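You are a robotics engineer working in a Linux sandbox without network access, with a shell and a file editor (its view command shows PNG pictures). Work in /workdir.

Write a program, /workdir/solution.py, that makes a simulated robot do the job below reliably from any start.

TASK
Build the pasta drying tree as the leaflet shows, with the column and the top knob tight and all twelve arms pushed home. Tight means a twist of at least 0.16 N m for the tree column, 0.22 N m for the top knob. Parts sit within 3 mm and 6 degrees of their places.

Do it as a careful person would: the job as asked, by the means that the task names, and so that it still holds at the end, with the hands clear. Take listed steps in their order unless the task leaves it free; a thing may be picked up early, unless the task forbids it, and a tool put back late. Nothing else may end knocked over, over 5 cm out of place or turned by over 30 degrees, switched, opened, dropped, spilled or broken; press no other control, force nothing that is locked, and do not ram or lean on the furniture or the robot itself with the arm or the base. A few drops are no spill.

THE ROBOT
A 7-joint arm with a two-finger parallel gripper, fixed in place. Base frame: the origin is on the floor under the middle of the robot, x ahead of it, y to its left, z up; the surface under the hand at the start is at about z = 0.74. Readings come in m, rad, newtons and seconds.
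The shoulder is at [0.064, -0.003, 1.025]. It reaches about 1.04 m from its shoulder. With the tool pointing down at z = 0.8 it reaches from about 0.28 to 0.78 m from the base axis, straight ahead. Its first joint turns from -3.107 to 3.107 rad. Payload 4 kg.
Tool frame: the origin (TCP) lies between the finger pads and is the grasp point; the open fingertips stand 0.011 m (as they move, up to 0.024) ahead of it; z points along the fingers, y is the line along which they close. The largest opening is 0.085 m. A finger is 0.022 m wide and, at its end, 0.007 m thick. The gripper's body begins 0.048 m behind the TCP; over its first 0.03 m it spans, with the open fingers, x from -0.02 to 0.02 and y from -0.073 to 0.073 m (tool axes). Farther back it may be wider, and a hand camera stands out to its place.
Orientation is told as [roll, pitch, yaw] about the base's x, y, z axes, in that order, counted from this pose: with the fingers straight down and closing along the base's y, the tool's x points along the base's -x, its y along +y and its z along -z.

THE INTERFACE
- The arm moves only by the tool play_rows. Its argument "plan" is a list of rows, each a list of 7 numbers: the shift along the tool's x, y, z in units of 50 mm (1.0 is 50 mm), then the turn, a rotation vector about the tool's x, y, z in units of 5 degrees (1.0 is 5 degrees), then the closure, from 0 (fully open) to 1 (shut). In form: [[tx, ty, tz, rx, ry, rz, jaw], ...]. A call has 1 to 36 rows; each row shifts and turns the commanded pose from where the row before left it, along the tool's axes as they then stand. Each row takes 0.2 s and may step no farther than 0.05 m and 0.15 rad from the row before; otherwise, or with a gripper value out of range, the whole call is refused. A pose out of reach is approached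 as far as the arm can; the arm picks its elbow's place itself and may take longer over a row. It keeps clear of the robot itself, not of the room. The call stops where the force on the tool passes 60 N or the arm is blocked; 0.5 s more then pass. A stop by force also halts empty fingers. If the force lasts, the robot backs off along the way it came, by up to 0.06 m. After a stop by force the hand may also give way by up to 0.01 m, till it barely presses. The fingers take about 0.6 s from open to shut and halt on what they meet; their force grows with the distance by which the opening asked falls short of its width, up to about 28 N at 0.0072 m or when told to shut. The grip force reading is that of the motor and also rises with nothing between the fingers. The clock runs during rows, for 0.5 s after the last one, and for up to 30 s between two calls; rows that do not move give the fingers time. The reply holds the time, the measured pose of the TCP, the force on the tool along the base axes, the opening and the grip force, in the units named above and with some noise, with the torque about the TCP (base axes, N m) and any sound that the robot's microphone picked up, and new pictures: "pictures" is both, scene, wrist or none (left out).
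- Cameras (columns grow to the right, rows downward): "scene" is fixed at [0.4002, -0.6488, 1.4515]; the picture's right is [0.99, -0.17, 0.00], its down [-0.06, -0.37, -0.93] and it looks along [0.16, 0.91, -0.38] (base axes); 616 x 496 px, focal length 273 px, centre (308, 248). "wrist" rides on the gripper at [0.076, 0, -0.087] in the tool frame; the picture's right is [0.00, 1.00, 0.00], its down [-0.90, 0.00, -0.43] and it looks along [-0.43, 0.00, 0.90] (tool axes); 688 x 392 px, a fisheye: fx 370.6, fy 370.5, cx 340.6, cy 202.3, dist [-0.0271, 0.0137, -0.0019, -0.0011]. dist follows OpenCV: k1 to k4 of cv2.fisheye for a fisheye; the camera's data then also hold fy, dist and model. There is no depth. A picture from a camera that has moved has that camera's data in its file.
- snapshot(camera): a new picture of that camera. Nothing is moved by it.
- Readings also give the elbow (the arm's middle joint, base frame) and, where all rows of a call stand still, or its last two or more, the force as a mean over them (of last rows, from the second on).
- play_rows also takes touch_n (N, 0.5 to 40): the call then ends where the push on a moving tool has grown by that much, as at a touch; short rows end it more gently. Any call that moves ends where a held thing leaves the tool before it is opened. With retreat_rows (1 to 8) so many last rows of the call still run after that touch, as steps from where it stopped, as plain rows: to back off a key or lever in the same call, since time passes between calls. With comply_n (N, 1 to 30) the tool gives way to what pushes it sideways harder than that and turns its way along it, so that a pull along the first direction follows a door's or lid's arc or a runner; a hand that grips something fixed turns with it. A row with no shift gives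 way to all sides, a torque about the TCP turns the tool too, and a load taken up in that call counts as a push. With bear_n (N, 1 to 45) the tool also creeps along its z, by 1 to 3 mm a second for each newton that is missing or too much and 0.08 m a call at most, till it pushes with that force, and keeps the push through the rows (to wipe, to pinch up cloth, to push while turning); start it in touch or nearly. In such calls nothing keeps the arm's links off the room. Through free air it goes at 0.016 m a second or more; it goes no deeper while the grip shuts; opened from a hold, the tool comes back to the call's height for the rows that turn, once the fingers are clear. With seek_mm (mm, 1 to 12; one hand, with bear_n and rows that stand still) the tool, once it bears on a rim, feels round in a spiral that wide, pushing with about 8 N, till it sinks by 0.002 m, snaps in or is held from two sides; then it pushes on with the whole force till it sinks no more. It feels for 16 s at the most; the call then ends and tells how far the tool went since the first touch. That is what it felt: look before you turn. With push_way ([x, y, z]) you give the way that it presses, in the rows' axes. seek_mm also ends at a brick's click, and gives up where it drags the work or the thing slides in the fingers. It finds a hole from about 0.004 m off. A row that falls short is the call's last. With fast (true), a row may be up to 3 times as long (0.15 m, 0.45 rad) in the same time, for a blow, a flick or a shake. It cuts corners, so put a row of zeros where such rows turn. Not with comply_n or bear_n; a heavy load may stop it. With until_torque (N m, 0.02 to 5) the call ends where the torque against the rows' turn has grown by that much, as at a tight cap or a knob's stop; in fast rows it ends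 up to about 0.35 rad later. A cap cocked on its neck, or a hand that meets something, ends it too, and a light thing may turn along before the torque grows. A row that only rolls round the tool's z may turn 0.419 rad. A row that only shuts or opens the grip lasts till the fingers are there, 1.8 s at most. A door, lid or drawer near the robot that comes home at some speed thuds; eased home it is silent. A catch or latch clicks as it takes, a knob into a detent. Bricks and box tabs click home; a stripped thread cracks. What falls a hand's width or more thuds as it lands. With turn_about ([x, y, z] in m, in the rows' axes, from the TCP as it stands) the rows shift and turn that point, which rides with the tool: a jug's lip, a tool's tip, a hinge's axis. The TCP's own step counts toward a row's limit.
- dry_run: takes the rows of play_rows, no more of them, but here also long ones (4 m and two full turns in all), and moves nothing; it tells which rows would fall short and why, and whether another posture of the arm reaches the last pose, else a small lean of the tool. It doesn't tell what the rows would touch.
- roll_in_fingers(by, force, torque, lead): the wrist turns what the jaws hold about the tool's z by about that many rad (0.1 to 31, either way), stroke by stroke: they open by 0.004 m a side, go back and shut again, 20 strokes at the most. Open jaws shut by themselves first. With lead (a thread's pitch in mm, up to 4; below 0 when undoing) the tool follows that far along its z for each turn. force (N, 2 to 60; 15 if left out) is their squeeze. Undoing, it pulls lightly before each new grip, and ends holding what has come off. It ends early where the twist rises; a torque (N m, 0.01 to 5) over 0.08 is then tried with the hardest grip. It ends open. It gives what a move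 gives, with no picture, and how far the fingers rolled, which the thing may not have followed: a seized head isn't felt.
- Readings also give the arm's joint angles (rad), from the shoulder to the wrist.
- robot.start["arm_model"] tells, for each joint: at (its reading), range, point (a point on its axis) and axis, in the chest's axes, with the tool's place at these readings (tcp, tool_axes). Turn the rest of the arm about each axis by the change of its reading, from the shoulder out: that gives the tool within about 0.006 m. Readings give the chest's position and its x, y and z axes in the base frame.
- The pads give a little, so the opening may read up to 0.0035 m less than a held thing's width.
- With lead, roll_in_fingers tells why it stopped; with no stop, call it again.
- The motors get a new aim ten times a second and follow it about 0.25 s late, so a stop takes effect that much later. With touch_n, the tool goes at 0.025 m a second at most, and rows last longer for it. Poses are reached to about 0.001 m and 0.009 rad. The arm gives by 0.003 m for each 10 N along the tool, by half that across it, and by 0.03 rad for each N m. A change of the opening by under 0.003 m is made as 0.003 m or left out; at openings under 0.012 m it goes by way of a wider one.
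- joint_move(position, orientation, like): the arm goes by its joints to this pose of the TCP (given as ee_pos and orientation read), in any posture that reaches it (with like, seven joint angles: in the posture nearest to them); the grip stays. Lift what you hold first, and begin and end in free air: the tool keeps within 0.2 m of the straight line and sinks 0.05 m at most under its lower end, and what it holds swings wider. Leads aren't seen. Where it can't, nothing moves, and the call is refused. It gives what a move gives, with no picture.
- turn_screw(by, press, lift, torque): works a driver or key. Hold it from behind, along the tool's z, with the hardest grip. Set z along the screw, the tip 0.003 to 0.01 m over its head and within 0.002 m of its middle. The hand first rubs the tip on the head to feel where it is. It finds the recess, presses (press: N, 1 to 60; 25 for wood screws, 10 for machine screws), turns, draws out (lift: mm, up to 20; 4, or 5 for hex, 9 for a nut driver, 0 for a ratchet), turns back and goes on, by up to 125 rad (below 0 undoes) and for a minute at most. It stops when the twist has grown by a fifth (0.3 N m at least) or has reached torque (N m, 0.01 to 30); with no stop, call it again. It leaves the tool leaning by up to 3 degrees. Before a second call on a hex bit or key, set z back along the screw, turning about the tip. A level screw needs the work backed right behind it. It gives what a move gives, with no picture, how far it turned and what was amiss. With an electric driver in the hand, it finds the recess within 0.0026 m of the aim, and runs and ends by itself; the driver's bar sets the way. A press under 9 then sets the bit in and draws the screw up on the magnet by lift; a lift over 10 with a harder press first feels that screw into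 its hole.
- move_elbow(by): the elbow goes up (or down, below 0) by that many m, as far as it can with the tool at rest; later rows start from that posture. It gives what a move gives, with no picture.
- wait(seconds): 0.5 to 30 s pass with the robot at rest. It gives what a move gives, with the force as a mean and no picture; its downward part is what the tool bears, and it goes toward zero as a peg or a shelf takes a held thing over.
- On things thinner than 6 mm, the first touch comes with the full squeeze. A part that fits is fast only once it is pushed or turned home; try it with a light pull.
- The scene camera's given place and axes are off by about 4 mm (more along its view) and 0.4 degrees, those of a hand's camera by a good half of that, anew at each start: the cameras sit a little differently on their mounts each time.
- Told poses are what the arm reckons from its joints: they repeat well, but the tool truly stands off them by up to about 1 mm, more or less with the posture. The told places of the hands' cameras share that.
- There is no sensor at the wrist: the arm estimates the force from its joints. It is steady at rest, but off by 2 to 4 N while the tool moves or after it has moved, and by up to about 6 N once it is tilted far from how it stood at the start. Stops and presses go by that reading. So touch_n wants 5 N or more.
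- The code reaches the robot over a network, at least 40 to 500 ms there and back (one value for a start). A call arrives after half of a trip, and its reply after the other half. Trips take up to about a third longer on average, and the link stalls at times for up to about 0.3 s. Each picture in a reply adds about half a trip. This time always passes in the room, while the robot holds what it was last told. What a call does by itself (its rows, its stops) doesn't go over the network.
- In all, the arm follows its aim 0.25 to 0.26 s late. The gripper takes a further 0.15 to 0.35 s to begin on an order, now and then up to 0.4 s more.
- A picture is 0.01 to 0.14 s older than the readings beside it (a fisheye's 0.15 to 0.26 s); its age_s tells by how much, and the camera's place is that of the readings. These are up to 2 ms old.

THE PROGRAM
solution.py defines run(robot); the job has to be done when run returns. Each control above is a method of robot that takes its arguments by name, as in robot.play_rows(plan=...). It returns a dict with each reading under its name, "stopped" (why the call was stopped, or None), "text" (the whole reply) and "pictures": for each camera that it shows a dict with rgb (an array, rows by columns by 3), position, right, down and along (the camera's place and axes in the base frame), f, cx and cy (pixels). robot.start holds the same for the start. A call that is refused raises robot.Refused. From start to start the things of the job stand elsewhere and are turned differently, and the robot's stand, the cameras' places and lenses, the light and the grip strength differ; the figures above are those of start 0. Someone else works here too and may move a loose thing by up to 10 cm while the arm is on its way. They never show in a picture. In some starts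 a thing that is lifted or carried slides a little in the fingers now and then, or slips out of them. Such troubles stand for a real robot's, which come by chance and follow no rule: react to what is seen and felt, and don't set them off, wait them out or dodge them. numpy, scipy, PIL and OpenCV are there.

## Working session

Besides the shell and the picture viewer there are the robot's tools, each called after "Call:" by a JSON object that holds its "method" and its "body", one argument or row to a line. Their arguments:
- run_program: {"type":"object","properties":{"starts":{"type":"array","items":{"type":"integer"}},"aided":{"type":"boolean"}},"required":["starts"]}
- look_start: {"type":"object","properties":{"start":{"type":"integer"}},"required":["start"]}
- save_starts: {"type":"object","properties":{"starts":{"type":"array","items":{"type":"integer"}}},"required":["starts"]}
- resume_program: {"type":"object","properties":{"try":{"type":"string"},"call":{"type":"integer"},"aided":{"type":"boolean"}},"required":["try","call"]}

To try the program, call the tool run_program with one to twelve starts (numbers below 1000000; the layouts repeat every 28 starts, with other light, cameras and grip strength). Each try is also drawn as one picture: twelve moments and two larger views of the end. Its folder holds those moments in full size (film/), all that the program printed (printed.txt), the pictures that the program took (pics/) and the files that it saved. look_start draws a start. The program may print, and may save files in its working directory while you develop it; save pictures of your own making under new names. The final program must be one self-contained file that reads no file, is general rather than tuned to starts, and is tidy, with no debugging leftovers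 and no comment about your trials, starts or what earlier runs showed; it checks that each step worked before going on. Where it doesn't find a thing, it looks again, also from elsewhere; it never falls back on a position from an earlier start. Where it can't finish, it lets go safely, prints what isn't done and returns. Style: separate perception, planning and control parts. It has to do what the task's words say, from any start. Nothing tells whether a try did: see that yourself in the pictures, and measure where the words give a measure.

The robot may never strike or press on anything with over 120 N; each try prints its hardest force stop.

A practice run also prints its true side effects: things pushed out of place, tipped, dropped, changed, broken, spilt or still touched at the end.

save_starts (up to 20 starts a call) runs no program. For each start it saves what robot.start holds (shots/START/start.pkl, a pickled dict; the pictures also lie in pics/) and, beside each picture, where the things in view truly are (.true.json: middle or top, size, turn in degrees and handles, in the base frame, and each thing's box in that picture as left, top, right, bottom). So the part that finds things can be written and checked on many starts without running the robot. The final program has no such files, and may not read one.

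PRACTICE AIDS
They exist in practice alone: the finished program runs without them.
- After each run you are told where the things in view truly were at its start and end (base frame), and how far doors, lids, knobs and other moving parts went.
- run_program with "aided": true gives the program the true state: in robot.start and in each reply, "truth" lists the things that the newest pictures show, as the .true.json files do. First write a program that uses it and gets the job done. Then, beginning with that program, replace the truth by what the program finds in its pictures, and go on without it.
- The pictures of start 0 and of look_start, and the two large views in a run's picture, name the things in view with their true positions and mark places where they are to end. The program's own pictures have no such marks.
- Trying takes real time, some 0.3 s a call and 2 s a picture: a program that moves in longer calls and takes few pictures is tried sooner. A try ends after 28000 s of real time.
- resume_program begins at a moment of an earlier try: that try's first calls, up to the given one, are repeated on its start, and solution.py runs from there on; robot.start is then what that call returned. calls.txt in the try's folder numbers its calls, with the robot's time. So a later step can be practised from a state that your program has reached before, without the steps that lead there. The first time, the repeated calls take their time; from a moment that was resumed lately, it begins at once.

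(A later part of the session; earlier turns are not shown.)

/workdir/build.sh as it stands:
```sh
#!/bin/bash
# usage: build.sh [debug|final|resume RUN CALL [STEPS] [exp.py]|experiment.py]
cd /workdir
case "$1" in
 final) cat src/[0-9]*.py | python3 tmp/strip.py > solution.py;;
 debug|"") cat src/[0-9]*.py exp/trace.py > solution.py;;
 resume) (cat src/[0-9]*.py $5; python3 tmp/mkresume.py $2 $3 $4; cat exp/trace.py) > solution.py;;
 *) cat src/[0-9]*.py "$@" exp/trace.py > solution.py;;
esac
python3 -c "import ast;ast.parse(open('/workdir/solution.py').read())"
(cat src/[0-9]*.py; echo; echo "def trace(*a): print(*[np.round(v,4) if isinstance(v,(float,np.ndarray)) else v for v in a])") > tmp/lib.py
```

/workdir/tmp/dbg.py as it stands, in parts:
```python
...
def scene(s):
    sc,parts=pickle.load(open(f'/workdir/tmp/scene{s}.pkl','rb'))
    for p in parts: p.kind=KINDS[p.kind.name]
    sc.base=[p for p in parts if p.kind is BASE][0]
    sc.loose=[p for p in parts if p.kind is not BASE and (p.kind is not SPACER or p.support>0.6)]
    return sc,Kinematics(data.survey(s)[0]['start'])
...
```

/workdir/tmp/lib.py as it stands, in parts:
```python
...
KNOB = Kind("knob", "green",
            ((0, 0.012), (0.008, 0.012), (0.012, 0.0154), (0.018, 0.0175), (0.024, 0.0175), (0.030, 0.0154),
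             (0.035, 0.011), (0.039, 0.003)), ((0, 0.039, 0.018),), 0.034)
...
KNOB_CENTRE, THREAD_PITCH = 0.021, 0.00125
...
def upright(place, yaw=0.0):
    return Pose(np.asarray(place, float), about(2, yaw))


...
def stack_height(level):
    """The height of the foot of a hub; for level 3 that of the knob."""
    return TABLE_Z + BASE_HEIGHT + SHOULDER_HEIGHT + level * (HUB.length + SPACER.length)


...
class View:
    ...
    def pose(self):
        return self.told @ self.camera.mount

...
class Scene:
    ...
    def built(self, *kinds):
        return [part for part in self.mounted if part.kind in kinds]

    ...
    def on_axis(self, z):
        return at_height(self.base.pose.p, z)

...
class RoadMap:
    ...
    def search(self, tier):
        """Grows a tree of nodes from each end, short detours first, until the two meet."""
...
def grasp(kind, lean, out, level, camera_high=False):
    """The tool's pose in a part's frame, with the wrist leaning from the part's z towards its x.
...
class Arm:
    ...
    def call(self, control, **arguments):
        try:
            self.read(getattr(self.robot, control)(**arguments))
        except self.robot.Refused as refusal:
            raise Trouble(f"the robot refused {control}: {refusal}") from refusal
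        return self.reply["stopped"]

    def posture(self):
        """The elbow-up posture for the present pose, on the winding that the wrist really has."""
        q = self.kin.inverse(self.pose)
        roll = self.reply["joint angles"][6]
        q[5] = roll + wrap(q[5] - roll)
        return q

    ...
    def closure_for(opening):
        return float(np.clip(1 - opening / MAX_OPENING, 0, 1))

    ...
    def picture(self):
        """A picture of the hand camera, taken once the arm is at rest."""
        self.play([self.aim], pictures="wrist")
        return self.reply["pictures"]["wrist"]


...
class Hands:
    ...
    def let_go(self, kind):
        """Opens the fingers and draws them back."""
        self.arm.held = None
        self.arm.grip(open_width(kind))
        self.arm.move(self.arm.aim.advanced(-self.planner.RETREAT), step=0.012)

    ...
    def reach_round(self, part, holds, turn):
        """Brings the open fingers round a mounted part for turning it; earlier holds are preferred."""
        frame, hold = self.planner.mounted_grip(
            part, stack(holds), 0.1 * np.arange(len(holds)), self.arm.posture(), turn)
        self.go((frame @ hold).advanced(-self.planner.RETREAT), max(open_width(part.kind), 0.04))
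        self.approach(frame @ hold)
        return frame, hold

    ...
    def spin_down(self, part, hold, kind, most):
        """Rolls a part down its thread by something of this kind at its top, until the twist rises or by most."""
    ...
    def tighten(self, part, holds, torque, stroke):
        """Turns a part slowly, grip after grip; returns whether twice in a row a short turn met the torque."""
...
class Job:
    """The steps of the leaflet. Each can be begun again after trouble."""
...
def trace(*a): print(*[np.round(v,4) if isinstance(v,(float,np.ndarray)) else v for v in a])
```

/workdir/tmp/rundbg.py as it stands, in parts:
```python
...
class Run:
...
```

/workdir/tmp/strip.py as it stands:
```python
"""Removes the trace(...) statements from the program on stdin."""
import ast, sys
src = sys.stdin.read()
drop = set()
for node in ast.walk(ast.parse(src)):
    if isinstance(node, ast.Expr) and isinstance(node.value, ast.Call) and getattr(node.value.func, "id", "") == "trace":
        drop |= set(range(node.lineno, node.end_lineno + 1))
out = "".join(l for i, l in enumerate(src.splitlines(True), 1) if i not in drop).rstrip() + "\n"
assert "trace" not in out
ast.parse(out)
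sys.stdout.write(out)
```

```bash
cd /workdir; cat > tmp/t_tight.py <<'E'
import glob,re
for f in sorted(glob.glob('/workdir/runs/0[3-9]*/trace.txt')):
    step=None; out={}
    for l in open(f):
        if 'STEP' in l: step=l.split('STEP')[1].strip()
        m=re.search(r'\] tighten (\S+) (\S+).*?\[(\S+), (\S+), (\S+)\]',l)
        if m: out.setdefault(step,[]).append(f"{m[1]}{'' if m[2]=='stopped' else '!'}({m[5]})")
        m=re.search(r'\] rolled ([-0-9.]+) (\S+)',l)
        if m: out.setdefault(step,[]).append(f"r{float(m[1]):.0f}{m[2][0]}")
    for k,v in out.items(): print(f.split('/')[3], k[13:17] if k else k, ' '.join(v))
E
python3 tmp/t_tight.py; grep -l -E "until_torque|roll_in" exp/*.py
```

```text
040_start0 e co 0.32(-0.22) 0.08(-0.09)
040_start0 e kn 0.66(-0.04) 0.12(-0.05) 0.13(-0.14)
041_start0 e co 0.36(-0.02) 0.05(-0.15) 0.03(-0.26)
041_start0 e kn 0.47(-0.08) 0.01(0.23) 0.01(0.1)
041_start1 e co 0.09(-0.41) 0.28(-0.26)
041_start1 e kn 0.14(-0.16) 0.15(-0.07)
041_start2 e co 0.86!(-0.15) 0.29(-0.33) 0.16(-0.03)
041_start2 e kn 1.36!(-0.13) 1.36!(-0.21) 1.36!(-0.05) 1.36!(-0.12) 1.35!(-0.22) 0.14(-0.02) 1.36!(-0.06) 1.35!(-0.21) 1.35!(-0.05) 1.35!(-0.2) 1.35!(-0.16) 1.35!(-0.09) 1.35!(-0.24) 1.35!(-0.12) 1.35!(-0.06) 1.34!(-0.13) 1.34!(-0.3) 1.34!(-0.27) 1.35!(-0.21) 1.34!(-0.16) 1.36!(-0.18) 1.36!(-0.2) 1.36!(-0.05) 1.36!(0.01) 1.35!(-0.13) 1.35!(-0.18) 1.36!(-0.11) 1.35!(-0.2) 1.34!(0.16) 0.24(-0.25) 0.27(-0.22)
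041_start3 e co 0.48(0.16) 0.01(0.11) 0.01(-0.07)
041_start3 e kn 1.36!(0.07) 1.36!(0.05) 1.36!(0.03) 1.35!(-0.08) 1.35!(-0.02) 1.35!(0.1) 1.35!(0.01) 1.35!(-0.1) 1.35!(0.01) 1.35!(0.1) 1.35!(-0.06) 1.34!(0.09) 1.04(0.2) 0.33(-0.06) 1.36!(0.18) 1.35!(0.26) 1.35!(-0.06) 1.36!(-0.03) 1.35!(-0.05) 1.35!(0.13) 1.36!(0.03) 1.36!(-0.02) 1.35!(0.05) 1.35!(-0.01) 1.35!(-0.01) 1.35!(-0.17) 1.35!(0.02) 1.34!(0.01) 1.34!(0.16) 0.09(-0.27) 0.11(-0.09)
042_start4 colu r12F r12F r12F 0.35(-0.11) 0.05(-0.03)
042_start4 knob r12F r12F r12F r2T 0.28(0.09) 0.55(-0.19) 0.02(-0.1) 0.61(0.03) 0.09(-0.14) 0.10(0.05)
042_start5 colu r12F r12F r10F 0.10(-0.07) 0.10(-0.02)
042_start5 knob r12F r12F r12F r2T 0.05(-0.13) 0.52(0.12) 0.02(-0.21) 0.11(-0.02)
044_start31 colu r12F r11F r6T 0.28(-0.12) 0.07(-0.17)
044_start31 knob r12F r12F r12F r2T 0.57(-0.12) 0.01(-0.07) 0.02(-0.22)
044_start33 colu r12F r12F r9F r3F 0.30(0.08) 0.07(0.03)
044_start33 knob r12F r12F r12F r3T 0.92(-0.32) 0.00(-0.21) 0.01(-0.28)
047_start14 colu r12F r12F r6T 0.16(-0.41) 0.10(-0.53)
047_start14 knob r12F r12F r12F r2T 0.16(-0.24) 0.20(-0.38)
047_start15 colu r12F r12F r5T 0.13(0.38) 0.08(0.1)
047_start15 knob r12F r12F r12F r2T 0.12(0.21) 0.17(0.12)
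048_start17 colu r8F r12F r8F r7F 0.14(-0.12) 0.10(-0.31)
048_start17 knob r12F r12F r12F r1T 0.84(0.01) 0.34(-0.13) 0.38(-0.13) 0.01(-0.23) 0.01(-0.16)
051_start16 colu r12F r12F r1T 0.16(0.2) 0.12(0.19)
051_start16 knob r12F r12F r12F r2T 0.42(-0.06) 0.11(-0.04) 0.14(-0.06)
051_start17 colu r12F r12F r12F 0.29(-0.23) 0.03(-0.41)
051_start17 knob r12F r12F r12F r1T 0.51(0.08) 0.06(-0.07) 0.03(-0.2)
053_start18 colu r12F r12F r12F 0.76(-0.43) 0.21(-0.5) 0.20(-0.42)
053_start18 knob r12F r12F r12F r1T 0.66(-0.09) 0.13(-0.07) 0.23(-0.14)
053_start19 colu r12F r12F r12F 0.06(0.15) 0.08(0.41)
053_start19 knob r12F r12F r12F r1T 1.35!(-0.08) 0.26(-0.38) 1.35!(0.13) 0.03(-0.33) 0.34(-0.22)
054_start20 colu r12F r12F r0T 0.23(0.23) 0.04(0.03)
054_start20 knob r12F r12F r12F r1T 0.35(0.09) 0.02(-0.03)
054_start21 colu r12F r12F r12F 0.35(0.2) 0.17(0.04) 0.20(0.01)
054_start21 knob r12F r12F r12F r1T 0.66(-0.21) 0.14(-0.38) 0.16(-0.24)
055_start22 colu r12F r12F r6T 0.33(0.1) 0.27(-0.08)
055_start22 knob r12F r12F r12F r1T 0.40(-0.06) 0.05(-0.11) 0.07(-0.1)
055_start23 colu r12F r12F r4T 0.58(0.04) 0.03(0.04) 0.03(0.11)
055_start23 knob r12F r12F r12F r1T 0.44(0.0) 0.01(-0.05) 0.01(0.09)
056_start24 colu r12F r12F r12F 0.88!(0.09) 0.01(0.03) 0.00(0.19)
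056_start24 knob r12F r12F r12F r3T 0.13(0.12) 1.14(-0.09) 0.06(-0.21) 0.09(-0.18)
056_start25 colu r12F r12F r12F 0.30(-0.39) 0.02(-0.48)
057_start25 knob r12F r12F r12F r2T 0.47(-0.13) 0.56(-0.06) 0.01(-0.19) 0.01(-0.26)
058_start26 colu r12F r12F r12F 0.17(-0.26) 0.31(-0.14)
058_start26 knob r12F r12F r12F r2T 0.23(0.04) 0.16(-0.13)
058_start27 colu r12F r12F r12F 0.87!(0.24) 0.36(-0.13) 0.33(-0.22) 0.03(-0.18)
058_start27 knob r12F r12F r12F r2T 1.35!(-0.06) 0.27(-0.15) 0.24(-0.4)
059_start26 colu r12F r12F r5T 0.21(-0.2) 0.29(-0.19)
059_start26 knob r12F r12F r12F r1T 0.42(-0.2) 0.53(0.08) 0.01(0.19) 0.01(0.1)
059_start28 colu r12F r12F r10F r2F 0.32(0.25) 0.43(0.25) 0.00(-0.01) 0.08(-0.08)
059_start28 knob r12F r12F r12F r1T 0.44(0.22) 0.02(-0.07) 0.01(-0.26)
060_start29 colu r12F r12F r8F r3F 0.24(0.14) 0.18(-0.13)
060_start29 knob r12F r12F r12F r2T 0.56(0.1) 0.01(-0.05) 0.02(-0.08)
060_start30 colu r12F r12F r12F 0.53(0.19) 0.08(0.42) 0.01(0.15)
060_start30 knob r12F r12F r12F r2T 1.05(-0.11) 0.08(-0.09) 1.35!(-0.11) 1.04(-0.01) 0.02(-0.03) 0.06(-0.14)
060_start32 colu r12F r12F r9F r3F 0.39(-0.05) 0.50(-0.01) 0.01(-0.1) 0.02(-0.03)
060_start32 knob r12F r12F r12F r2T 0.65(-0.21) 0.24(0.05) 0.20(-0.09)
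060_start34 colu r12F r12F r12F 0.10(0.08) 0.27(0.09)
060_start34 knob r12F r12F r12F r1T 0.17(0.11) 0.12(-0.04)
exp/e15.py
exp/e8.py
exp/trace.py
```

```bash
cd /workdir; cat exp/e15.py; echo ------; cat exp/e8.py; ls runs | tr '\n' ' '; cat tmp/mkresume.py; cat tmp/rundbg.py
```

```text
def run(robot):
    arm=Arm(robot); arm.closure=1.0
    rod=np.array([0.4370,0.2906,0.764])
    side=bearing(arm.pose.R[:,0]); c=arm.pose.p.copy(); total=0; hard=0
    for k in range(14):
        q0=arm.reply['joint angles'][6]
        poses=[arm.aim.turned(arm.aim.p,[0,0,-0.4*i]) for i in range(1,14)]
        arm.play(poses,until_torque=0.35,bear_n=3)
        turned=(side-bearing(arm.pose.R[:,0])+0.2)%(2*np.pi)-0.2; total+=turned
        print(k,f"t {arm.reply['time']} turned {turned:.2f} total {total:.1f}",arm.pose.p,arm.force,np.round(arm.reply['joint angles'],1),(arm.reply['stopped'] or '')[:50],heard(arm))
        hard=hard+1 if arm.reply['stopped'] and turned<1 else 0
        arm.aim=arm.pose; z=arm.pose.p[2]
        arm.grip(0.05)
        if hard or k%3==0: near(robot.snapshot(camera='scene'),rod,0.05)
        if hard>=2: break
        n=int(turned/0.4)+1
        arm.play([Pose(at_height(c,z),tool_axes(side-turned*i/n)) for i in range(n-1,-1,-1)])
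        arm.grip(0)
    snap(arm)
------
def run(robot):
    arm=Arm(robot); arm.closure=1.0
    rod=np.array([0.4372,0.2905,0.764]); c=at_height(rod,0.845)
    b0=np.radians(165)
    for held in (0,1):
      for lim in (0.15,0.25,0.35,0.5,0.7):
        arm.grip(0.04)
        arm.move(Pose(c,tool_axes(b0,0.85)))
        if held: arm.grip(0)
        T0=np.array(arm.reply['ft_torque'])
        arm.play([Pose(c,tool_axes(b0-0.04*k,0.85)) for k in range(1,16)],until_torque=lim)
        r=arm.reply; T1=np.array(r['ft_torque']); y1=bearing(arm.pose.R[:,0])
        arm.grip(0.04); T2=np.array(arm.reply['ft_torque']); y2=bearing(arm.pose.R[:,0])
        print(held,lim,f"turned {np.degrees(wrap(b0-y1)):.1f} T {T0[2]} {T1[2]} {T2[2]} relax {1e3*wrap(y2-y1):.1f}",(r['stopped'] or '')[:60],[l for l in r['text'].split('\n') if 'sound' in l or 'heard' in l])
      near(snap(arm),rod)
002_start1 003_start0 004_start0 005_start0 006_start0 007_start0 008_start0 009_start0 010_start0 011_start0 011_start1 011_start2 011_start3 011_start4 011_start5 011_start6 012_start0 013_start0 014_start0 015_start0 016_start0 017_start0 018_start0 019_start0 020_start0 021_start0 022_start0 023_start0 024_start0 025_start0 026_start0 027_start0 028_start0 029_start0 030_start0 031_start0 032_start0 033_start0 034_start0 035_start0 036_start0 037_start0 038_start10 038_start11 038_start12 038_start13 038_start7 038_start8 038_start9 039_start0 039_start1 039_start2 039_start3 039_start4 039_start5 039_start6 040_start0 041_start0 041_start1 041_start2 041_start3 042_start4 042_start5 043_start3 043_start5 044_start31 044_start33 045_start6 045_start8 046_start10 046_start8 047_start14 047_start15 048_start16 048_start17 049_start16 050_start16 051_start16 051_start17 052_start16 053_start18 053_start19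 054_start20 054_start21 055_start22 055_start23 056_start24 056_start25 057_start25 058_start26 058_start27 059_start26 059_start28 060_start29 060_start30 060_start32 060_start34 import sys,pickle,glob,base64,zlib
d=sorted(glob.glob(f'/workdir/runs/{sys.argv[1]}*'))[0]; call=int(sys.argv[2]); out=[]
with open(d+'/states.pkl','rb') as h:
    try:
        while True: out.append(pickle.load(h))
    except EOFError: pass
c,name,b=[o for o in out if o[0]==call][0]
print('resume at',c,name,file=sys.stderr)
print(f"\n_RESUME={base64.b64encode(zlib.compress(b))!r}\n_CALL={call}\n_STEPS={int(sys.argv[3]) if len(sys.argv)>3 else 99}\n")
import sys; sys.path.insert(0,'/workdir/tmp')
import pickle, io, glob
import lib
from lib import *
from dbg import canvas, dots, draw, crop, mont
np.set_printoptions(precision=4,suppress=True,linewidth=200)
class _U(pickle.Unpickler):
    def persistent_load(s,pid): return getattr(lib,pid[1])
def thaw(b): return None if b is None else _U(io.BytesIO(b)).load()
def stream(f):
    out=[]
    try:
        with open(f,'rb') as h:
            while True: out.append(pickle.load(h))
    except (EOFError,FileNotFoundError): pass
    return out
class Run:
    def __init__(s,name):
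        s.dir=sorted(glob.glob(f'/workdir/runs/{name}*'))[0]
        s.calls={c['i']:c for c in stream(s.dir+'/calls.pkl')}
        s.states=stream(s.dir+'/states.pkl')
        s.pics=[i for i,c in s.calls.items() if c['pic']]
        s.files=dict(zip(s.pics,sorted(glob.glob(s.dir+'/pics/*_wrist.png'),key=lambda f:int(f.split('/')[-1].split('_')[0]))[1:]))
    def pose(s,i):
        r=s.calls[i]['r']; return Pose(np.array(r['ee_pos']),Rotation.from_euler('xyz',r['orientation']).as_matrix()@TOOL_DOWN)
    def state(s,i):
        c=s.calls.get(i)
        if c and c.get('state'): return thaw(c['state'])
        return thaw([b for k,_,b in s.states if k<=i][-1])
    def picture(s,i):
        p=dict(s.calls[i]['pic']); p['rgb']=cv2.imread(s.files[i])[...,::-1].copy(); return p
    def view(s,i,camera=None):
        return View(camera or s.state(i)['camera'],s.picture(i),s.calls[i]['r']['width'])
    def truth(s,i,name=''):
        return [t for t in s.calls[i]['r'].get('truth',[]) if name in t['name']]
    def arm(s,i):
        st=s.state(i); a=Arm.__new__(Arm); a.kin=st['kin']; a.closure=st['closure']; a.read(s.calls[i]['r']); a.aim=a.pose; return a
```

```bash
cd /workdir; for r in runs/0[1-3]*; do if grep -q "for lim in" $r/solution.py 2>/dev/null || grep -q "hard=hard+1" $r/solution.py 2>/dev/null; then echo == $r; cat $r/printed.txt | cut -c1-220; fi; done; cd tmp; python3 - <<'E'
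from rundbg import *
r=Run('060_start30')
for i in range(214,246):
    c=r.calls[i]; print(i,c['n'],c['k'],c['rows'],c['r']['time'],np.round(c['r']['orientation'],3),c['r']['ft_torque'],c['r']['width'],c['r']['grip_force'],(c['r']['stopped'] or '')[:40])
print(r.calls[216]['r']['text']); print(r.calls[223]['r']['text']); print(r.calls[222]['r']['text'])
E
```

```text
== runs/019_start0
0 0.15 turned 34.4 T -0.03 -0.14 -0.13 relax 0.0  []
0 0.25 turned 34.3 T 0.12 -0.03 -0.01 relax 2.0  []
0 0.35 turned 34.3 T 0.05 -0.08 -0.09 relax 2.0  []
0 0.5 turned 34.3 T 0.11 -0.31 -0.29 relax 2.0  []
0 0.7 turned 34.3 T 0.1 -0.23 -0.22 relax 1.0  []
    base [0.437, 0.291, 0.759] y-39 t0
1 0.15 turned 5.9 T 0.22 0.17 0.25 relax 9.0 stopped in row 4: the torque grew by the amount asked; the c []
1 0.25 turned 8.4 T 0.09 0.07 0.3 relax 8.0 stopped in row 5: the torque grew by the amount asked; the c []
1 0.35 turned 10.6 T 0.24 -0.04 -0.05 relax 0.0 stopped in row 6: the torque grew by the amount asked; the c []
1 0.5 turned 11.4 T 0.03 0.04 0.05 relax 4.0 stopped in row 6: the torque grew by the amount asked; the c []
1 0.7 turned 33.5 T 0.11 0.02 -0.14 relax 0.0  []
    base [0.437, 0.291, 0.759] y-39 t0
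== runs/028_start0
0 t 591.5 turned 5.20 total 5.2 [0.4383 0.2911 1.0609] [1.  1.5 3.4] [ 1.1  0.5  0.7  1.3 -0.3  1.5 -2.1]  []
    base [0.437, 0.291, 0.759] y-39 t0 ; hub [0.436, 0.291, 0.946] y135 t0 ; hub [0.437, 0.291, 0.994] y73 t0 ; spacer [0.437, 0.291, 1.018] y109 t0 ; hub [0.437, 0.29, 0.898] y170 t0
1 t 612.9 turned 5.20 total 10.4 [0.4385 0.2916 1.0583] [-1.9  2.7  3.6] [ 0.7  0.4  0.1  1.3 -0.   1.4 -2.4]  []
2 t 629.8 turned 5.20 total 15.6 [0.4383 0.2912 1.057 ] [1.6 5.  3.1] [ 0.7  0.4  0.   1.3 -0.   1.4 -2.4]  []
3 t 648.2 turned 5.20 total 20.8 [0.4386 0.2915 1.0545] [-0.7  4.6  1.4] [ 0.6  0.4 -0.   1.3  0.   1.4 -2.4]  []
    base [0.437, 0.291, 0.759] y-39 t0 ; hub [0.437, 0.291, 0.946] y135 t0 ; hub [0.437, 0.291, 0.994] y73 t0 ; spacer [0.437, 0.291, 1.018] y109 t0 ; hub [0.437, 0.29, 0.898] y170 t0
4 t 669.4 turned 5.21 total 26.0 [0.439  0.2919 1.0521] [0.7 4.9 4.9] [ 0.7  0.4  0.   1.3  0.   1.4 -2.4]  []
5 t 687.2 turned 5.20 total 31.2 [0.4387 0.2905 1.0497] [-0.9  5.4  1.9] [ 0.7  0.4  0.   1.3 -0.   1.4 -2.4]  []
6 t 704.5 turned 5.20 total 36.4 [0.4395 0.2913 1.0479] [1.9 4.1 3.3] [ 0.6  0.4 -0.   1.3  0.   1.4 -2.4]  []
    base [0.438, 0.291, 0.759] y-40 t0 ; hub [0.437, 0.291, 0.946] y134 t0 ; hub [0.438, 0.291, 0.994] y73 t0 ; spacer [0.438, 0.291, 1.018] y109 t0 ; hub [0.438, 0.291, 0.898] y170 t0
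7 t 717.5 turned 1.56 total 38.0 [0.4411 0.2877 1.0458] [2.6 1.2 1. ] [ 0.1  0.6 -0.9  1.3  0.4  1.5  0.9] stopped in row 5: the torque grew by the amount as []
Traceback (most recent call last):
  File "solution.py", line 490, in run
    arm.play([Pose(at_height(c,z),tool_axes(side-turned*i/n)) for i in range(n-1,-1,-1)])
    ~~~~~~~~^^^^^^^^^^^^^^^^^^^^^^^^^^^^^^^^^^^^^^^^^^^^^^^^^^^^^^^^^^^^^^^^^^^^^^^^^^^^^
  File "solution.py", line 392, in play
    reply = self.read(self.robot.play_rows(plan=rows, **options))
                      ~~~~~~~~~~~~~~~~~~~~^^^^^^^^^^^^^^^^^^^^^^
Refused: row 1 steps farther than a row can; nothing moved
214 roll_in_fingers {'by': 12.0, 'force': 20, 'torque': 0.1, 'lead': 1.25} 0 735.2 [-0.024 -0.002  2.95 ] [-0.33, 0.25, 0.01] 0.0505 0.0 
215 roll_in_fingers {'by': 12.0, 'force': 20, 'torque': 0.1, 'lead': 1.25} 0 786.1 [ 0.017 -0.014  0.382] [-0.01, 0.22, -0.05] 0.0505 0.1 
216 roll_in_fingers {'by': np.float64(9.67511184307783), 'force': 20, 'torque': 0.1, 'lead': 1.25} 0 813.9 [-0.009 -0.014  2.08 ] [-0.03, 0.21, -0.14] 0.0505 0.0 the twist at the wrist rose to the torqu
217 play_rows {} 1 815.0 [-0.009 -0.014  2.08 ] [-0.03, 0.22, -0.16] 0.0563 0.1 
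218 play_rows {} 6 816.8 [-0.009 -0.014  2.08 ] [0.0, 0.03, -0.22] 0.0563 0.0 
219 play_rows {} 3 818.1 [0.    0.002 2.098] [-0.14, 0.07, 0.04] 0.0563 0.1 
220 play_rows {} 3 819.4 [0.    0.002 2.098] [-0.12, -0.15, -0.06] 0.0563 0.1 
221 play_rows {'touch_n': 9} 8 821.7 [0.    0.    2.089] [-0.23, 0.21, 0.14] 0.0563 0.1 
222 play_rows {} 1 823.2 [0.002 0.    2.089] [-0.34, 0.16, 0.15] 0.0328 23.4 
223 play_rows {'until_torque': 0.29700000000000004} 34 831.4 [-0.002 -0.002  1.042] [-0.28, 0.13, -0.11] 0.0331 24.1 stopped in row 28: the torque grew by th
224 play_rows {} 1 832.7 [-0.002 -0.002  1.042] [-0.32, 0.12, -0.1] 0.0557 0.1 
225 play_rows {} 11 835.6 [ 0.004 -0.002  2.093] [-0.25, 0.41, -0.17] 0.0557 0.1 
226 play_rows {} 1 837.1 [ 0.002 -0.002  2.093] [-0.35, 0.19, 0.0] 0.0331 23.9 
227 play_rows {'until_torque': 0.29700000000000004} 34 838.5 [ 0.002 -0.003  2.017] [-0.56, 0.01, -0.09] 0.0336 23.7 stopped in row 3: the torque grew by the
228 play_rows {} 1 839.7 [ 0.002 -0.003  2.017] [-0.52, 0.0, -0.04] 0.056 0.1 
229 play_rows {} 1 840.6 [ 0.002 -0.002  2.098] [-0.18, 0.09, 0.04] 0.056 0.0 
230 play_rows {} 1 842.4 [ 0.002 -0.002  2.098] [-0.02, 0.16, 0.09] 0.0331 23.4 
231 play_rows {'until_torque': 0.29700000000000004} 34 851.8 [-0.002 -0.004  0.743] [-0.46, 0.2, -0.11] 0.0336 23.4 
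232 play_rows {} 1 853.1 [-0.002 -0.004  0.742] [-0.46, 0.18, -0.17] 0.056 0.1 
233 play_rows {} 14 856.6 [0.004 0.002 2.096] [-0.19, -0.03, -0.04] 0.056 0.1 
234 play_rows {} 1 858.6 [0.004 0.002 2.096] [-0.19, -0.08, -0.03] 0.0331 23.8 
235 play_rows {'until_torque': 0.29700000000000004} 34 867.0 [-0.002  0.     1.054] [-0.16, -0.03, -0.01] 0.0331 23.4 stopped in row 27: the torque grew by th
236 play_rows {} 1 868.2 [-0.002  0.     1.054] [-0.15, -0.03, -0.04] 0.0563 0.0 
237 play_rows {} 11 871.1 [ 0.003 -0.002  2.094] [-0.56, 0.01, -0.1] 0.0563 0.0 
238 play_rows {} 1 872.9 [0.002 0.    2.094] [-0.51, 0.06, -0.01] 0.0331 24.1 
239 play_rows {'until_torque': 0.29700000000000004} 34 874.0 [ 0.004 -0.002  2.07 ] [-0.25, 0.1, -0.03] 0.0331 24.5 stopped in row 3: the torque grew by the
240 play_rows {} 1 875.3 [ 0.004 -0.002  2.07 ] [-0.26, 0.09, -0.02] 0.0557 0.1 
241 play_rows {} 1 876.1 [ 0.004 -0.002  2.094] [-0.25, -0.18, -0.1] 0.0557 0.0 
242 play_rows {} 1 877.6 [-0.002  0.002  2.096] [-0.15, -0.12, -0.17] 0.0331 23.4 
243 play_rows {'until_torque': 0.29700000000000004} 34 878.9 [-0.002  0.002  2.031] [-0.11, 0.39, -0.14] 0.0336 24.1 stopped in row 3: the torque grew by the
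244 play_rows {} 1 880.2 [-0.002  0.002  2.031] [-0.15, 0.41, -0.08] 0.0557 0.1 
245 play_rows {} 6 882.1 [-0.002  0.002  2.031] [-0.5, 0.15, -0.15] 0.0557 0.0 
time: 813.9
ee_pos: [0.3571, -0.0839, 1.0627]
orientation: [-0.009, -0.014, 2.08]
force: [2.0, -0.4, -0.6]
mean force: [1.98, -0.36, -0.62]
ft_torque: [-0.03, 0.21, -0.14]
width: 0.0505
grip_force: 0.0
joint angles: [-0.159, 0.005, 0.138, 1.801, -0.017, 1.339, -0.761]
elbow: [0.0619, -0.006, 1.446]
chest position: [0.0002, 0.0001, 1.025]
chest axes: [[1.0, 0.0, 0.0], [0.0, 1.0, 0.0], [0.0, 0.0, 1.0]]
fingers rolled: 2.199
strokes: 3
stopped: the twist at the wrist rose to the torque asked for
time: 831.4
ee_pos: [0.3571, -0.0838, 1.0599]
orientation: [-0.002, -0.002, 1.042]
force: [0.5, 2.2, -2.6]
ft_torque: [-0.28, 0.13, -0.11]
width: 0.0331
grip_force: 24.1
joint angles: [-0.147, 0.003, 0.134, 1.812, -0.002, 1.325, -1.819]
elbow: [0.0619, -0.0061, 1.4461]
joints allow a turn about the tool's z of: [1.222, -4.887]
chest position: [0.0002, 0.0001, 1.025]
chest axes: [[1.0, 0.0, 0.0], [0.0, 1.0, 0.0], [0.0, 0.0, 1.0]]
stopped in row 28: the torque grew by the amount asked; the commanded pose is now the measured one
time: 823.2
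ee_pos: [0.3574, -0.0836, 1.0602]
orientation: [0.002, 0.0, 2.089]
force: [0.8, 1.7, -0.5]
mean force: [1.23, 1.89, -0.93]
ft_torque: [-0.34, 0.16, 0.15]
width: 0.0328
grip_force: 23.4
joint angles: [-0.15, 0.005, 0.129, 1.808, 0.0, 1.328, -0.773]
elbow: [0.0619, -0.0061, 1.4461]
joints allow a turn about the tool's z of: [2.269, -3.665]
chest position: [0.0002, 0.0001, 1.025]
chest axes: [[1.0, 0.0, 0.0], [0.0, 1.0, 0.0], [0.0, 0.0, 1.0]]
```

```bash
cd /workdir; cat exp/x_corner.py | head -30; grep -E "STEP|yaw|rolled" runs/060_start30/trace.txt | sed -n 1,70p | cut -c1-150; cd tmp; python3 - <<'E'
from rundbg import *
import glob, collections
c=collections.Counter()
for d in sorted(glob.glob('/workdir/runs/0[4-6]*')):
    try: r=Run(d.split('/')[-1])
    except Exception as e: continue
    for i,k in r.calls.items():
        if k['n']=='roll_in_fingers' and k['r']['stopped']: c[(round(k['r']['width'],2),k['r']['stopped'])]+=1
print(c)
E
```

```text
def _truth(self, label, point, name, r=0.2):
    t = self.arm.robot.r.snapshot(camera='scene').get('truth', []) + [x for b in _S.get('recent', [])[-9:] for x in b]; _S['calls'] += 1
    trace("TRUTH", label, sorted({(tuple(x['centre']), x['yaw'], x.get('tilt')) for x in t if name in x['name'] and level_distance(np.array(x['centre']), point) < r}))

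def _corner(self, off, veer):
    h, arm, pl, sc = self.hands, self.arm, self.planner, self.scene
    L = sc.leaflet; n = unit(at_height(L.pose.R[:, 0], 0)); side = L.pose.R[:, 1]
    foot = at_height(L.pose.world((0, 0, -LEAFLET_HEIGHT / 2)), TABLE_Z + ARM.radius + SET_DOWN_GAP)
    spot = foot - 0.065 * n + off * side
    places = [Target(holding(0.08 * UP, spot, axes_along(s * side)), 0.06 * UP) for s in (1, -1)]
    h.fetch(ARM, places)
    fp = pl.free_places; pl.free_places = lambda kind, near: places
    h.put_aside(); del pl.free_places
    part = sc.loose[-1]
    part = self.eyes.refit(part, self.eyes.look_across(part))
    sp = ShovePlanner(pl, part); gap = (foot - part.middle) @ n - 0.009
    sp.pushes = lambda: [Push(part.middle - 0.006 * n, n, gap * n)]; sp.passable = lambda p: True
    push, (above, start, touch, end) = sp.plan()
    arm.grip(0); h.go(above)
    for pose in (start, touch, end): arm.push(pose, step=0.002, touch_n=7)
    arm.move(arm.pose.shifted(-0.004 * n)); arm.move(arm.aim.shifted(0.05 * UP))
    self.eyes.take_stock(self.eyes.sweep())
    _truth(self, 'cornered', foot, 'drying', 0.25)
    worth = ShovePlanner.worth
    if veer: ShovePlanner.worth = lambda s, p: worth(s, p) + 1.0 * (np.linalg.norm(p.aside) > 0.001)
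    for _ in range(4):
        c = [a for a in sc.of_kind(ARM) if pl.cornered(a)]
        trace('cornered', [a.middle.round(3) for a in c])
[0 0s c0] STEP looking over the table
[31 81s c23] STEP setting the column on its stud
[45 127s c43] STEP screwing the column tight
[49 184s c44] rolled 12.01 False [ 0.3571 -0.0833  1.0362]
[50 241s c44] rolled 12.01 False [ 0.3569 -0.0843  1.0339]
[51 306s c44] rolled 11.62 False [ 0.3573 -0.0831  1.0325]
[72 343s c44] STEP fitting the bottom hub
[74 356s c53]    yaw 4.10 0.43 4.10
[88 385s c53]    yaw -3.34 0.50 86.66
[88 385s c53] STEP fitting the bottom spacer
[103 420s c55] STEP fitting the middle hub
[106 426s c55]    yaw 26.30 0.40 71.30
[119 452s c56]    yaw -1.05 0.45 25.61
[119 452s c56] STEP fitting the middle spacer
[134 483s c57] STEP fitting the top hub
[136 488s c57]    yaw -40.20 0.24 19.80
[152 515s c58]    yaw 3.30 0.30 58.91
[152 515s c58] STEP fitting the top spacer
[168 546s c59] STEP staggering the hubs
[172 553s c59]    yaw -0.55 0.44 86.11
[172 553s c59]    yaw -0.21 0.45 25.40
[172 553s c59]    yaw 1.00 0.52 59.92
[183 575s c60]    yaw -0.20 0.44 85.90
[183 575s c60]    yaw -0.04 0.44 25.36
[183 575s c60]    yaw -1.36 0.51 54.74
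[183 575s c60] STEP setting the knob on the rod
[209 618s c61] STEP screwing the knob tight
[213 674s c61] rolled 12.01 False [ 0.3572 -0.0842  1.0665]
[214 735s c61] rolled 12.01 False [ 0.3572 -0.0838  1.0638]
[215 786s c61] rolled 12.01 False [ 0.3571 -0.0839  1.0629]
[216 814s c61] rolled 2.20 True [ 0.3571 -0.0839  1.0627]
[249 890s c62]    yaw 0.03 0.39 85.93
[249 890s c62]    yaw 0.02 0.45 25.38
[249 890s c62]    yaw -1.14 0.46 53.60
[249 890s c62] STEP making room at the arms
[249 890s c62] STEP fitting arm 1 of the bottom hub
[277 934s c66] STEP fitting arm 2 of the bottom hub
[300 976s c69] STEP fitting arm 3 of the bottom hub
[322 1014s c71] STEP fitting arm 4 of the bottom hub
[344 1057s c73] STEP fitting arm 1 of the middle hub
[366 1096s c76] STEP fitting arm 2 of the middle hub
[389 1139s c77] STEP fitting arm 3 of the middle hub
[423 1197s c81]    yaw 44.07 0.01 41.02
[423 1197s c81]    yaw 0.68 0.45 26.89
[423 1197s c81]    yaw 0.57 0.53 54.17
[448 1246s c90] STEP fitting arm 4 of the middle hub
[472 1288s c91] STEP fitting arm 1 of the top hub
[495 1331s c94] STEP fitting arm 2 of the top hub
[520 1373s c97] STEP fitting arm 3 of the top hub
[542 1413s c99] STEP fitting arm 4 of the top hub
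[582 1490s c103] STEP checking that all arms are home
Counter({(0.05, 'the twist at the wrist rose to the torque asked for'): 30, (0.01, 'the twist at the wrist rose to the torque asked for'): 8, (0.01, 'it turns too hard, or the strokes slip, at about 0.09 N m'): 1, (0.01, 'it turns too hard, or the strokes slip, at about 0.08 N m'): 1})
```

```bash
cd /workdir; cat > exp/x_tight.py <<'E'


def _ladder(self, label, by, torques, force=60):
    arm = self.arm
    for t in torques:
        stop = arm.call("roll_in_fingers", by=by, force=force, torque=t)
        arm.aim, arm.closure = arm.pose, arm.closure_for(arm.opening)
        r = arm.reply
        trace(label, t, "rolled", float(r["fingers rolled"]), "strokes", r.get("strokes"), stop, r["ft_torque"], float(arm.posture()[5]))
        if not stop: return t

def _screw_knob(self):
    arm, h = self.arm, self.hands
    hold = grasp(KNOB, 0.0, 0.0, KNOB_CENTRE - 0.012)
    part = self.scene.built(KNOB)[0]; seat = stack_height(3)
    h.spin_down(part, hold, KNOB, 2 * np.pi * (part.pose.p[2] - seat) / THREAD_PITCH + 8)
    part.pose = upright(self.scene.on_axis(seat))
    arm.picture()
    h.tighten(part, [hold], 1.35 * 0.22, 1.4)
    arm.picture()
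    h.reach_round(part, [hold], 0.0)
    _ladder(self, "undo", -0.8, (0.1, 0.13, 0.16, 0.19, 0.22, 0.25, 0.28, 0.32, 0.36, 0.42, 0.5, 0.6))
    _ladder(self, "do", 3.0, (0.1, 0.15, 0.2, 0.25, 0.3, 0.3, 0.35, 0.35))
    h.let_go(KNOB); arm.picture(); h.reach_round(part, [hold], 0.0)
    _ladder(self, "undo", -0.8, (0.1, 0.13, 0.16, 0.19, 0.22, 0.25, 0.28, 0.32, 0.36, 0.42, 0.5, 0.6))
    _ladder(self, "do", 3.0, (0.3, 0.3, 0.4, 0.4, 0.5, 0.6, 0.8))
    h.let_go(KNOB); arm.picture()
Job.screw_knob = _screw_knob
E
./build.sh resume 060_start30 209 1 exp/x_tight.py; sed -n 205,212p runs/060_start30/calls.txt
```

```text
205 612.8 s play_rows
206 613.9 s play_rows
207 615.2 s play_rows
208 617.0 s play_rows
209 617.9 s play_rows
210 620.8 s play_rows
211 622.0 s play_rows
212 624.1 s play_rowsresume at 209 screwing the knob tight
```

Call:
{"method": "resume_program", "body": {
  "try": "060_start30",
  "call": 209
}}

```text
start 30: the program ran to its end; ended at 1137 s after 54 calls; force stops 0; side effects: none; picture: runs/061_start30/film.png
truly, at the start (base frame, m): marble base middle [0.357, -0.083, 0.759], turned 104.0 degrees; arm hub middle [0.277, 0.355, 0.754], turned 111.0 degrees; tree spacer middle [0.267, -0.507, 0.75], turned -53.0 degrees; drying arm middle [0.386, 0.292, 0.746], turned 87.0 degrees; drying arm middle [0.589, 0.342, 0.759], turned 180.0 degrees; drying arm middle [0.504, 0.405, 0.746], turned 169.0 degrees; drying arm middle [0.379, 0.097, 0.746], turned 175.0 degrees; arm hub middle [0.292, 0.254, 0.754], turned -19.0 degrees; tree spacer middle [0.327, -0.246, 0.75], turned -89.0 degrees; drying arm middle [0.581, -0.122, 0.746], turned 108.0 degrees; drying arm middle [0.622, 0.221, 0.746], turned 87.0 degrees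; drying arm middle [0.436, -0.219, 0.746], turned 172.0 degrees; drying arm middle [0.314, -0.379, 0.746], turned -151.0 degrees; arm hub middle [0.346, 0.162, 0.754], turned -86.0 degrees; tree spacer middle [0.392, -0.296, 0.75], turned -70.0 degrees; drying arm middle [0.536, -0.368, 0.762], turned -4.0 degrees
truly, at the end (base frame, m): marble base middle [0.357, -0.083, 0.759], turned 104.0 degrees; arm hub middle [0.357, -0.083, 0.994], turned 54.0 degrees; tree spacer middle [0.357, -0.083, 1.018], turned 5.0 degrees; drying arm middle [0.386, 0.292, 0.746], turned 87.0 degrees; drying arm middle [0.589, 0.342, 0.759], turned 180.0 degrees; drying arm middle [0.504, 0.405, 0.746], turned 169.0 degrees; drying arm middle [0.379, 0.097, 0.746], turned 175.0 degrees; arm hub middle [0.357, -0.083, 0.946], turned -64.0 degrees; tree spacer middle [0.357, -0.083, 0.922], turned -44.0 degrees; drying arm middle [0.581, -0.122, 0.746], turned 108.0 degrees; drying arm middle [0.622, 0.221, 0.746], turned 87.0 degrees; drying arm middle [0.436, -0.219, 0.746], turned 172.0 degrees; drying arm middle [0.314, -0.379, 0.746], turned -151.0 degrees; arm hub middle [0.356, -0.083, 0.898], turned -93.0 degrees; tree spacer middle [0.357, -0.083, 0.97], turned -54.0 degrees; drying arm middle [0.536, -0.368, 0.762], turned -4.0 degrees
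The tree is built.
```

```bash
cd /workdir; cut -c1-250 runs/061_start30/trace.txt; ls runs/061_start30/pics
```

```text
[209 0s c0] STEP screwing the knob tight
[213 674s c0] rolled 12.01 False [ 0.3568 -0.0834  1.0662]
[214 735s c0] rolled 12.01 False [ 0.357  -0.0837  1.0646]
[215 786s c0] rolled 12.01 False [ 0.3573 -0.0833  1.0628]
[216 813s c0]    ! roll_in_fingers stopped: the twist at the wrist rose to the torque asked for
[216 813s c0] rolled 2.63 True [ 0.3568 -0.083   1.0627]
[224 825s c0] tighten 0.13 stopped in row 4: the torque grew by the amount asked; the commanded pose is now the measured one [-0.05, 0.32, -0.05] [ 3.   0.  -0.2]
[228 831s c0] tighten 0.16 stopped in row 5: the torque grew by the amount asked; the commanded pose is now the measured one [-0.11, 0.22, -0.05] [2.2 1.3 0.3]
[235 853s c0]    ! roll_in_fingers stopped: the twist at the wrist rose to the torque asked for
[235 853s c0] undo 0.10 rolled -0.04 strokes 2 the twist at the wrist rose to the torque asked for [-0.16, 0.2, 0.05] -1.16
[236 867s c0]    ! roll_in_fingers stopped: the twist at the wrist rose to the torque asked for
[236 867s c0] undo 0.13 rolled -0.02 strokes 2 the twist at the wrist rose to the torque asked for [-0.33, 0.14, -0.07] -1.14
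[237 880s c0]    ! roll_in_fingers stopped: the twist at the wrist rose to the torque asked for
[237 880s c0] undo 0.16 rolled -0.02 strokes 2 the twist at the wrist rose to the torque asked for [-0.21, -0.03, -0.17] -1.12
[238 896s c0] undo 0.19 rolled -0.80 strokes 2 None [-0.02, 0.35, -0.08] -0.31
[239 912s c0]    ! roll_in_fingers stopped: the twist at the wrist rose to the torque asked for
[239 912s c0] do 0.10 rolled 0.49 strokes 2 the twist at the wrist rose to the torque asked for [-0.32, 0.25, -0.05] 0.23
[240 925s c0]    ! roll_in_fingers stopped: the twist at the wrist rose to the torque asked for
[240 925s c0] do 0.15 rolled 0.02 strokes 2 the twist at the wrist rose to the torque asked for [-0.32, -0.01, -0.08] 0.05
[241 938s c0]    ! roll_in_fingers stopped: the twist at the wrist rose to the torque asked for
[241 938s c0] do 0.20 rolled 0.04 strokes 2 the twist at the wrist rose to the torque asked for [-0.24, 0.27, -0.13] -0.07
[242 952s c0]    ! roll_in_fingers stopped: the twist at the wrist rose to the torque asked for
[242 952s c0] do 0.25 rolled 0.04 strokes 2 the twist at the wrist rose to the torque asked for [-0.11, 0.03, 0.05] -0.15
[243 966s c0]    ! roll_in_fingers stopped: the twist at the wrist rose to the torque asked for
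[243 966s c0] do 0.30 rolled 0.04 strokes 2 the twist at the wrist rose to the torque asked for [-0.36, 0.13, -0.09] -0.28
[244 979s c0]    ! roll_in_fingers stopped: the twist at the wrist rose to the torque asked for
[244 979s c0] do 0.30 rolled 0.02 strokes 2 the twist at the wrist rose to the torque asked for [-0.4, 0.32, -0.12] -0.29
[245 1000s c0] do 0.35 rolled 3.00 strokes 3 None [-0.09, -0.05, -0.06] -1.21
[252 1022s c0]    ! roll_in_fingers stopped: the twist at the wrist rose to the torque asked for
[252 1022s c0] undo 0.10 rolled -0.02 strokes 2 the twist at the wrist rose to the torque asked for [-0.36, 0.35, -0.02] -1.28
[253 1036s c0]    ! roll_in_fingers stopped: the twist at the wrist rose to the torque asked for
[253 1036s c0] undo 0.13 rolled -0.02 strokes 2 the twist at the wrist rose to the torque asked for [-0.42, -0.14, -0.04] -1.26
[254 1048s c0]    ! roll_in_fingers stopped: the twist at the wrist rose to the torque asked for
[254 1048s c0] undo 0.16 rolled -0.04 strokes 2 the twist at the wrist rose to the torque asked for [-0.13, -0.01, -0.04] -1.23
[255 1062s c0]    ! roll_in_fingers stopped: the twist at the wrist rose to the torque asked for
[255 1062s c0] undo 0.19 rolled -0.04 strokes 2 the twist at the wrist rose to the torque asked for [-0.35, 0.22, -0.08] -1.19
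[256 1076s c0]    ! roll_in_fingers stopped: the twist at the wrist rose to the torque asked for
[256 1076s c0] undo 0.22 rolled -0.02 strokes 2 the twist at the wrist rose to the torque asked for [-0.03, 0.4, 0.04] -1.13
[257 1082s c0] undo 0.25 rolled -0.80 strokes 1 None [-0.17, -0.07, -0.03] -0.34
[258 1099s c0]    ! roll_in_fingers stopped: the twist at the wrist rose to the torque asked for
[258 1099s c0] do 0.30 rolled 0.72 strokes 2 the twist at the wrist rose to the torque asked for [-0.53, 0.24, -0.07] -0.30
[259 1112s c0]    ! roll_in_fingers stopped: the twist at the wrist rose to the torque asked for
[259 1112s c0] do 0.30 rolled 0.00 strokes 2 the twist at the wrist rose to the torque asked for [-0.05, -0.17, -0.09] -0.33
[260 1133s c0] do 0.40 rolled 3.00 strokes 3 None [-0.01, 0.14, -0.1] -1.24
238_wrist.json
238_wrist.png
252_wrist.json
252_wrist.png
265_wrist.json
265_wrist.png
285_wrist.json
285_wrist.png
302_wrist.json
302_wrist.png
```

```bash
cd /workdir; python3 - <<'E'
import glob,re
for f in sorted(glob.glob('/workdir/runs/0[4-6]*/trace.txt')):
    step=None; ys={}; col=[]
    for l in open(f):
        if 'STEP' in l: step=l.split('STEP')[1].strip()
        m=re.search(r'\]    yaw (\S+) (\S+) (\S+)',l)
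        if m: ys.setdefault(step,[]).append((float(m[3]),float(m[2])))
        m=re.search(r'\] tighten (\S+) (\S+)',l)
        if m and 'column' in step: col.append(m[1])
    a=ys.get('staggering the hubs'); b=ys.get('screwing the knob tight')
    if a and b: print(f.split('/')[3], col, [round((y[0]-x[0]+45)%90-45,1) for x,y in zip(a[-3:],b[-3:])])
E
cd tmp; python3 - <<'E'
from rundbg import *
import glob
for d in sorted(glob.glob('/workdir/runs/0[5-6]*')):
    try: r=Run(d.split('/')[-1])
    except Exception as e: continue
    g=[(k['r']['grip_force'],k['r']['width']) for k in r.calls.values() if 'until_torque' in k['k']]
    if g: print(d.split('/')[-1], g[0], g[-1])
E
```

```text
042_start4 ['0.35', '0.05'] [-3.1, -3.8, -4.5]
042_start5 ['0.10', '0.10'] [-13.0, -13.7, -13.5]
044_start31 ['0.28', '0.07'] [-4.9, -5.9, -6.0]
044_start33 ['0.30', '0.07'] [-5.5, -5.9, -6.0]
047_start14 ['0.16', '0.10'] [-1.5, -1.8, -3.6]
047_start15 ['0.13', '0.08'] [-2.4, -1.4, -2.1]
048_start17 ['0.14', '0.10'] [-9.5, -9.4, -11.2]
051_start16 ['0.16', '0.12'] [-9.8, -9.8, -9.3]
051_start17 ['0.29', '0.03'] [-4.8, -4.2, -5.5]
053_start18 ['0.76', '0.21', '0.20'] [0.0, -0.4, -0.7]
053_start19 ['0.06', '0.08'] [-21.1, -22.0, -21.2]
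054_start20 ['0.23', '0.04'] [-1.8, -2.3, -2.7]
054_start21 ['0.35', '0.17', '0.20'] [-4.7, -5.3, -4.8]
055_start22 ['0.33', '0.27'] [0.6, 0.3, -1.6]
055_start23 ['0.58', '0.03', '0.03'] [-2.8, -2.4, -2.5]
056_start24 ['0.88', '0.01', '0.00'] [-0.7, -0.8, -1.3]
058_start26 ['0.17', '0.31'] [0.1, -0.3, -0.5]
058_start27 ['0.87', '0.36', '0.33', '0.03'] [-2.9, -3.4, -3.1]
059_start26 ['0.21', '0.29'] [-0.7, -0.8, -1.1]
059_start28 ['0.32', '0.43', '0.00', '0.08'] [-1.8, -2.8, -2.7]
060_start29 ['0.24', '0.18'] [-0.1, -0.2, -0.8]
060_start30 ['0.53', '0.08', '0.01'] [0.0, 0.0, -1.1]
060_start32 ['0.39', '0.50', '0.01', '0.02'] [0.1, 0.0, -0.7]
060_start34 ['0.10', '0.27'] [-0.5, -1.3, -1.1]
051_start16 (43.2, 0.0303) (43.4, 0.0326)
051_start17 (33.1, 0.03) (34.1, 0.0328)
053_start18 (26.8, 0.0304) (26.5, 0.0332)
053_start19 (27.3, 0.0299) (28.1, 0.0328)
054_start20 (43.2, 0.0308) (43.1, 0.0339)
054_start21 (26.1, 0.0308) (26.7, 0.0328)
055_start22 (34.2, 0.0308) (33.3, 0.0332)
055_start23 (32.8, 0.03) (32.5, 0.0331)
056_start24 (20.9, 0.0304) (21.9, 0.0329)
056_start25 (26.7, 0.0307) (26.8, 0.0299)
057_start25 (26.4, 0.0336) (27.1, 0.0331)
058_start26 (24.7, 0.0308) (25.2, 0.0328)
058_start27 (20.7, 0.0304) (20.6, 0.0328)
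059_start26 (24.5, 0.0308) (24.4, 0.0331)
059_start28 (26.7, 0.0303) (25.9, 0.0336)
060_start29 (29.8, 0.031) (30.0, 0.0328)
060_start30 (23.1, 0.0307) (24.1, 0.0336)
060_start32 (23.7, 0.03) (23.5, 0.0328)
060_start34 (20.8, 0.0301) (19.7, 0.0326)
061_start30 (24.2, 0.0331) (23.5, 0.0328)
```

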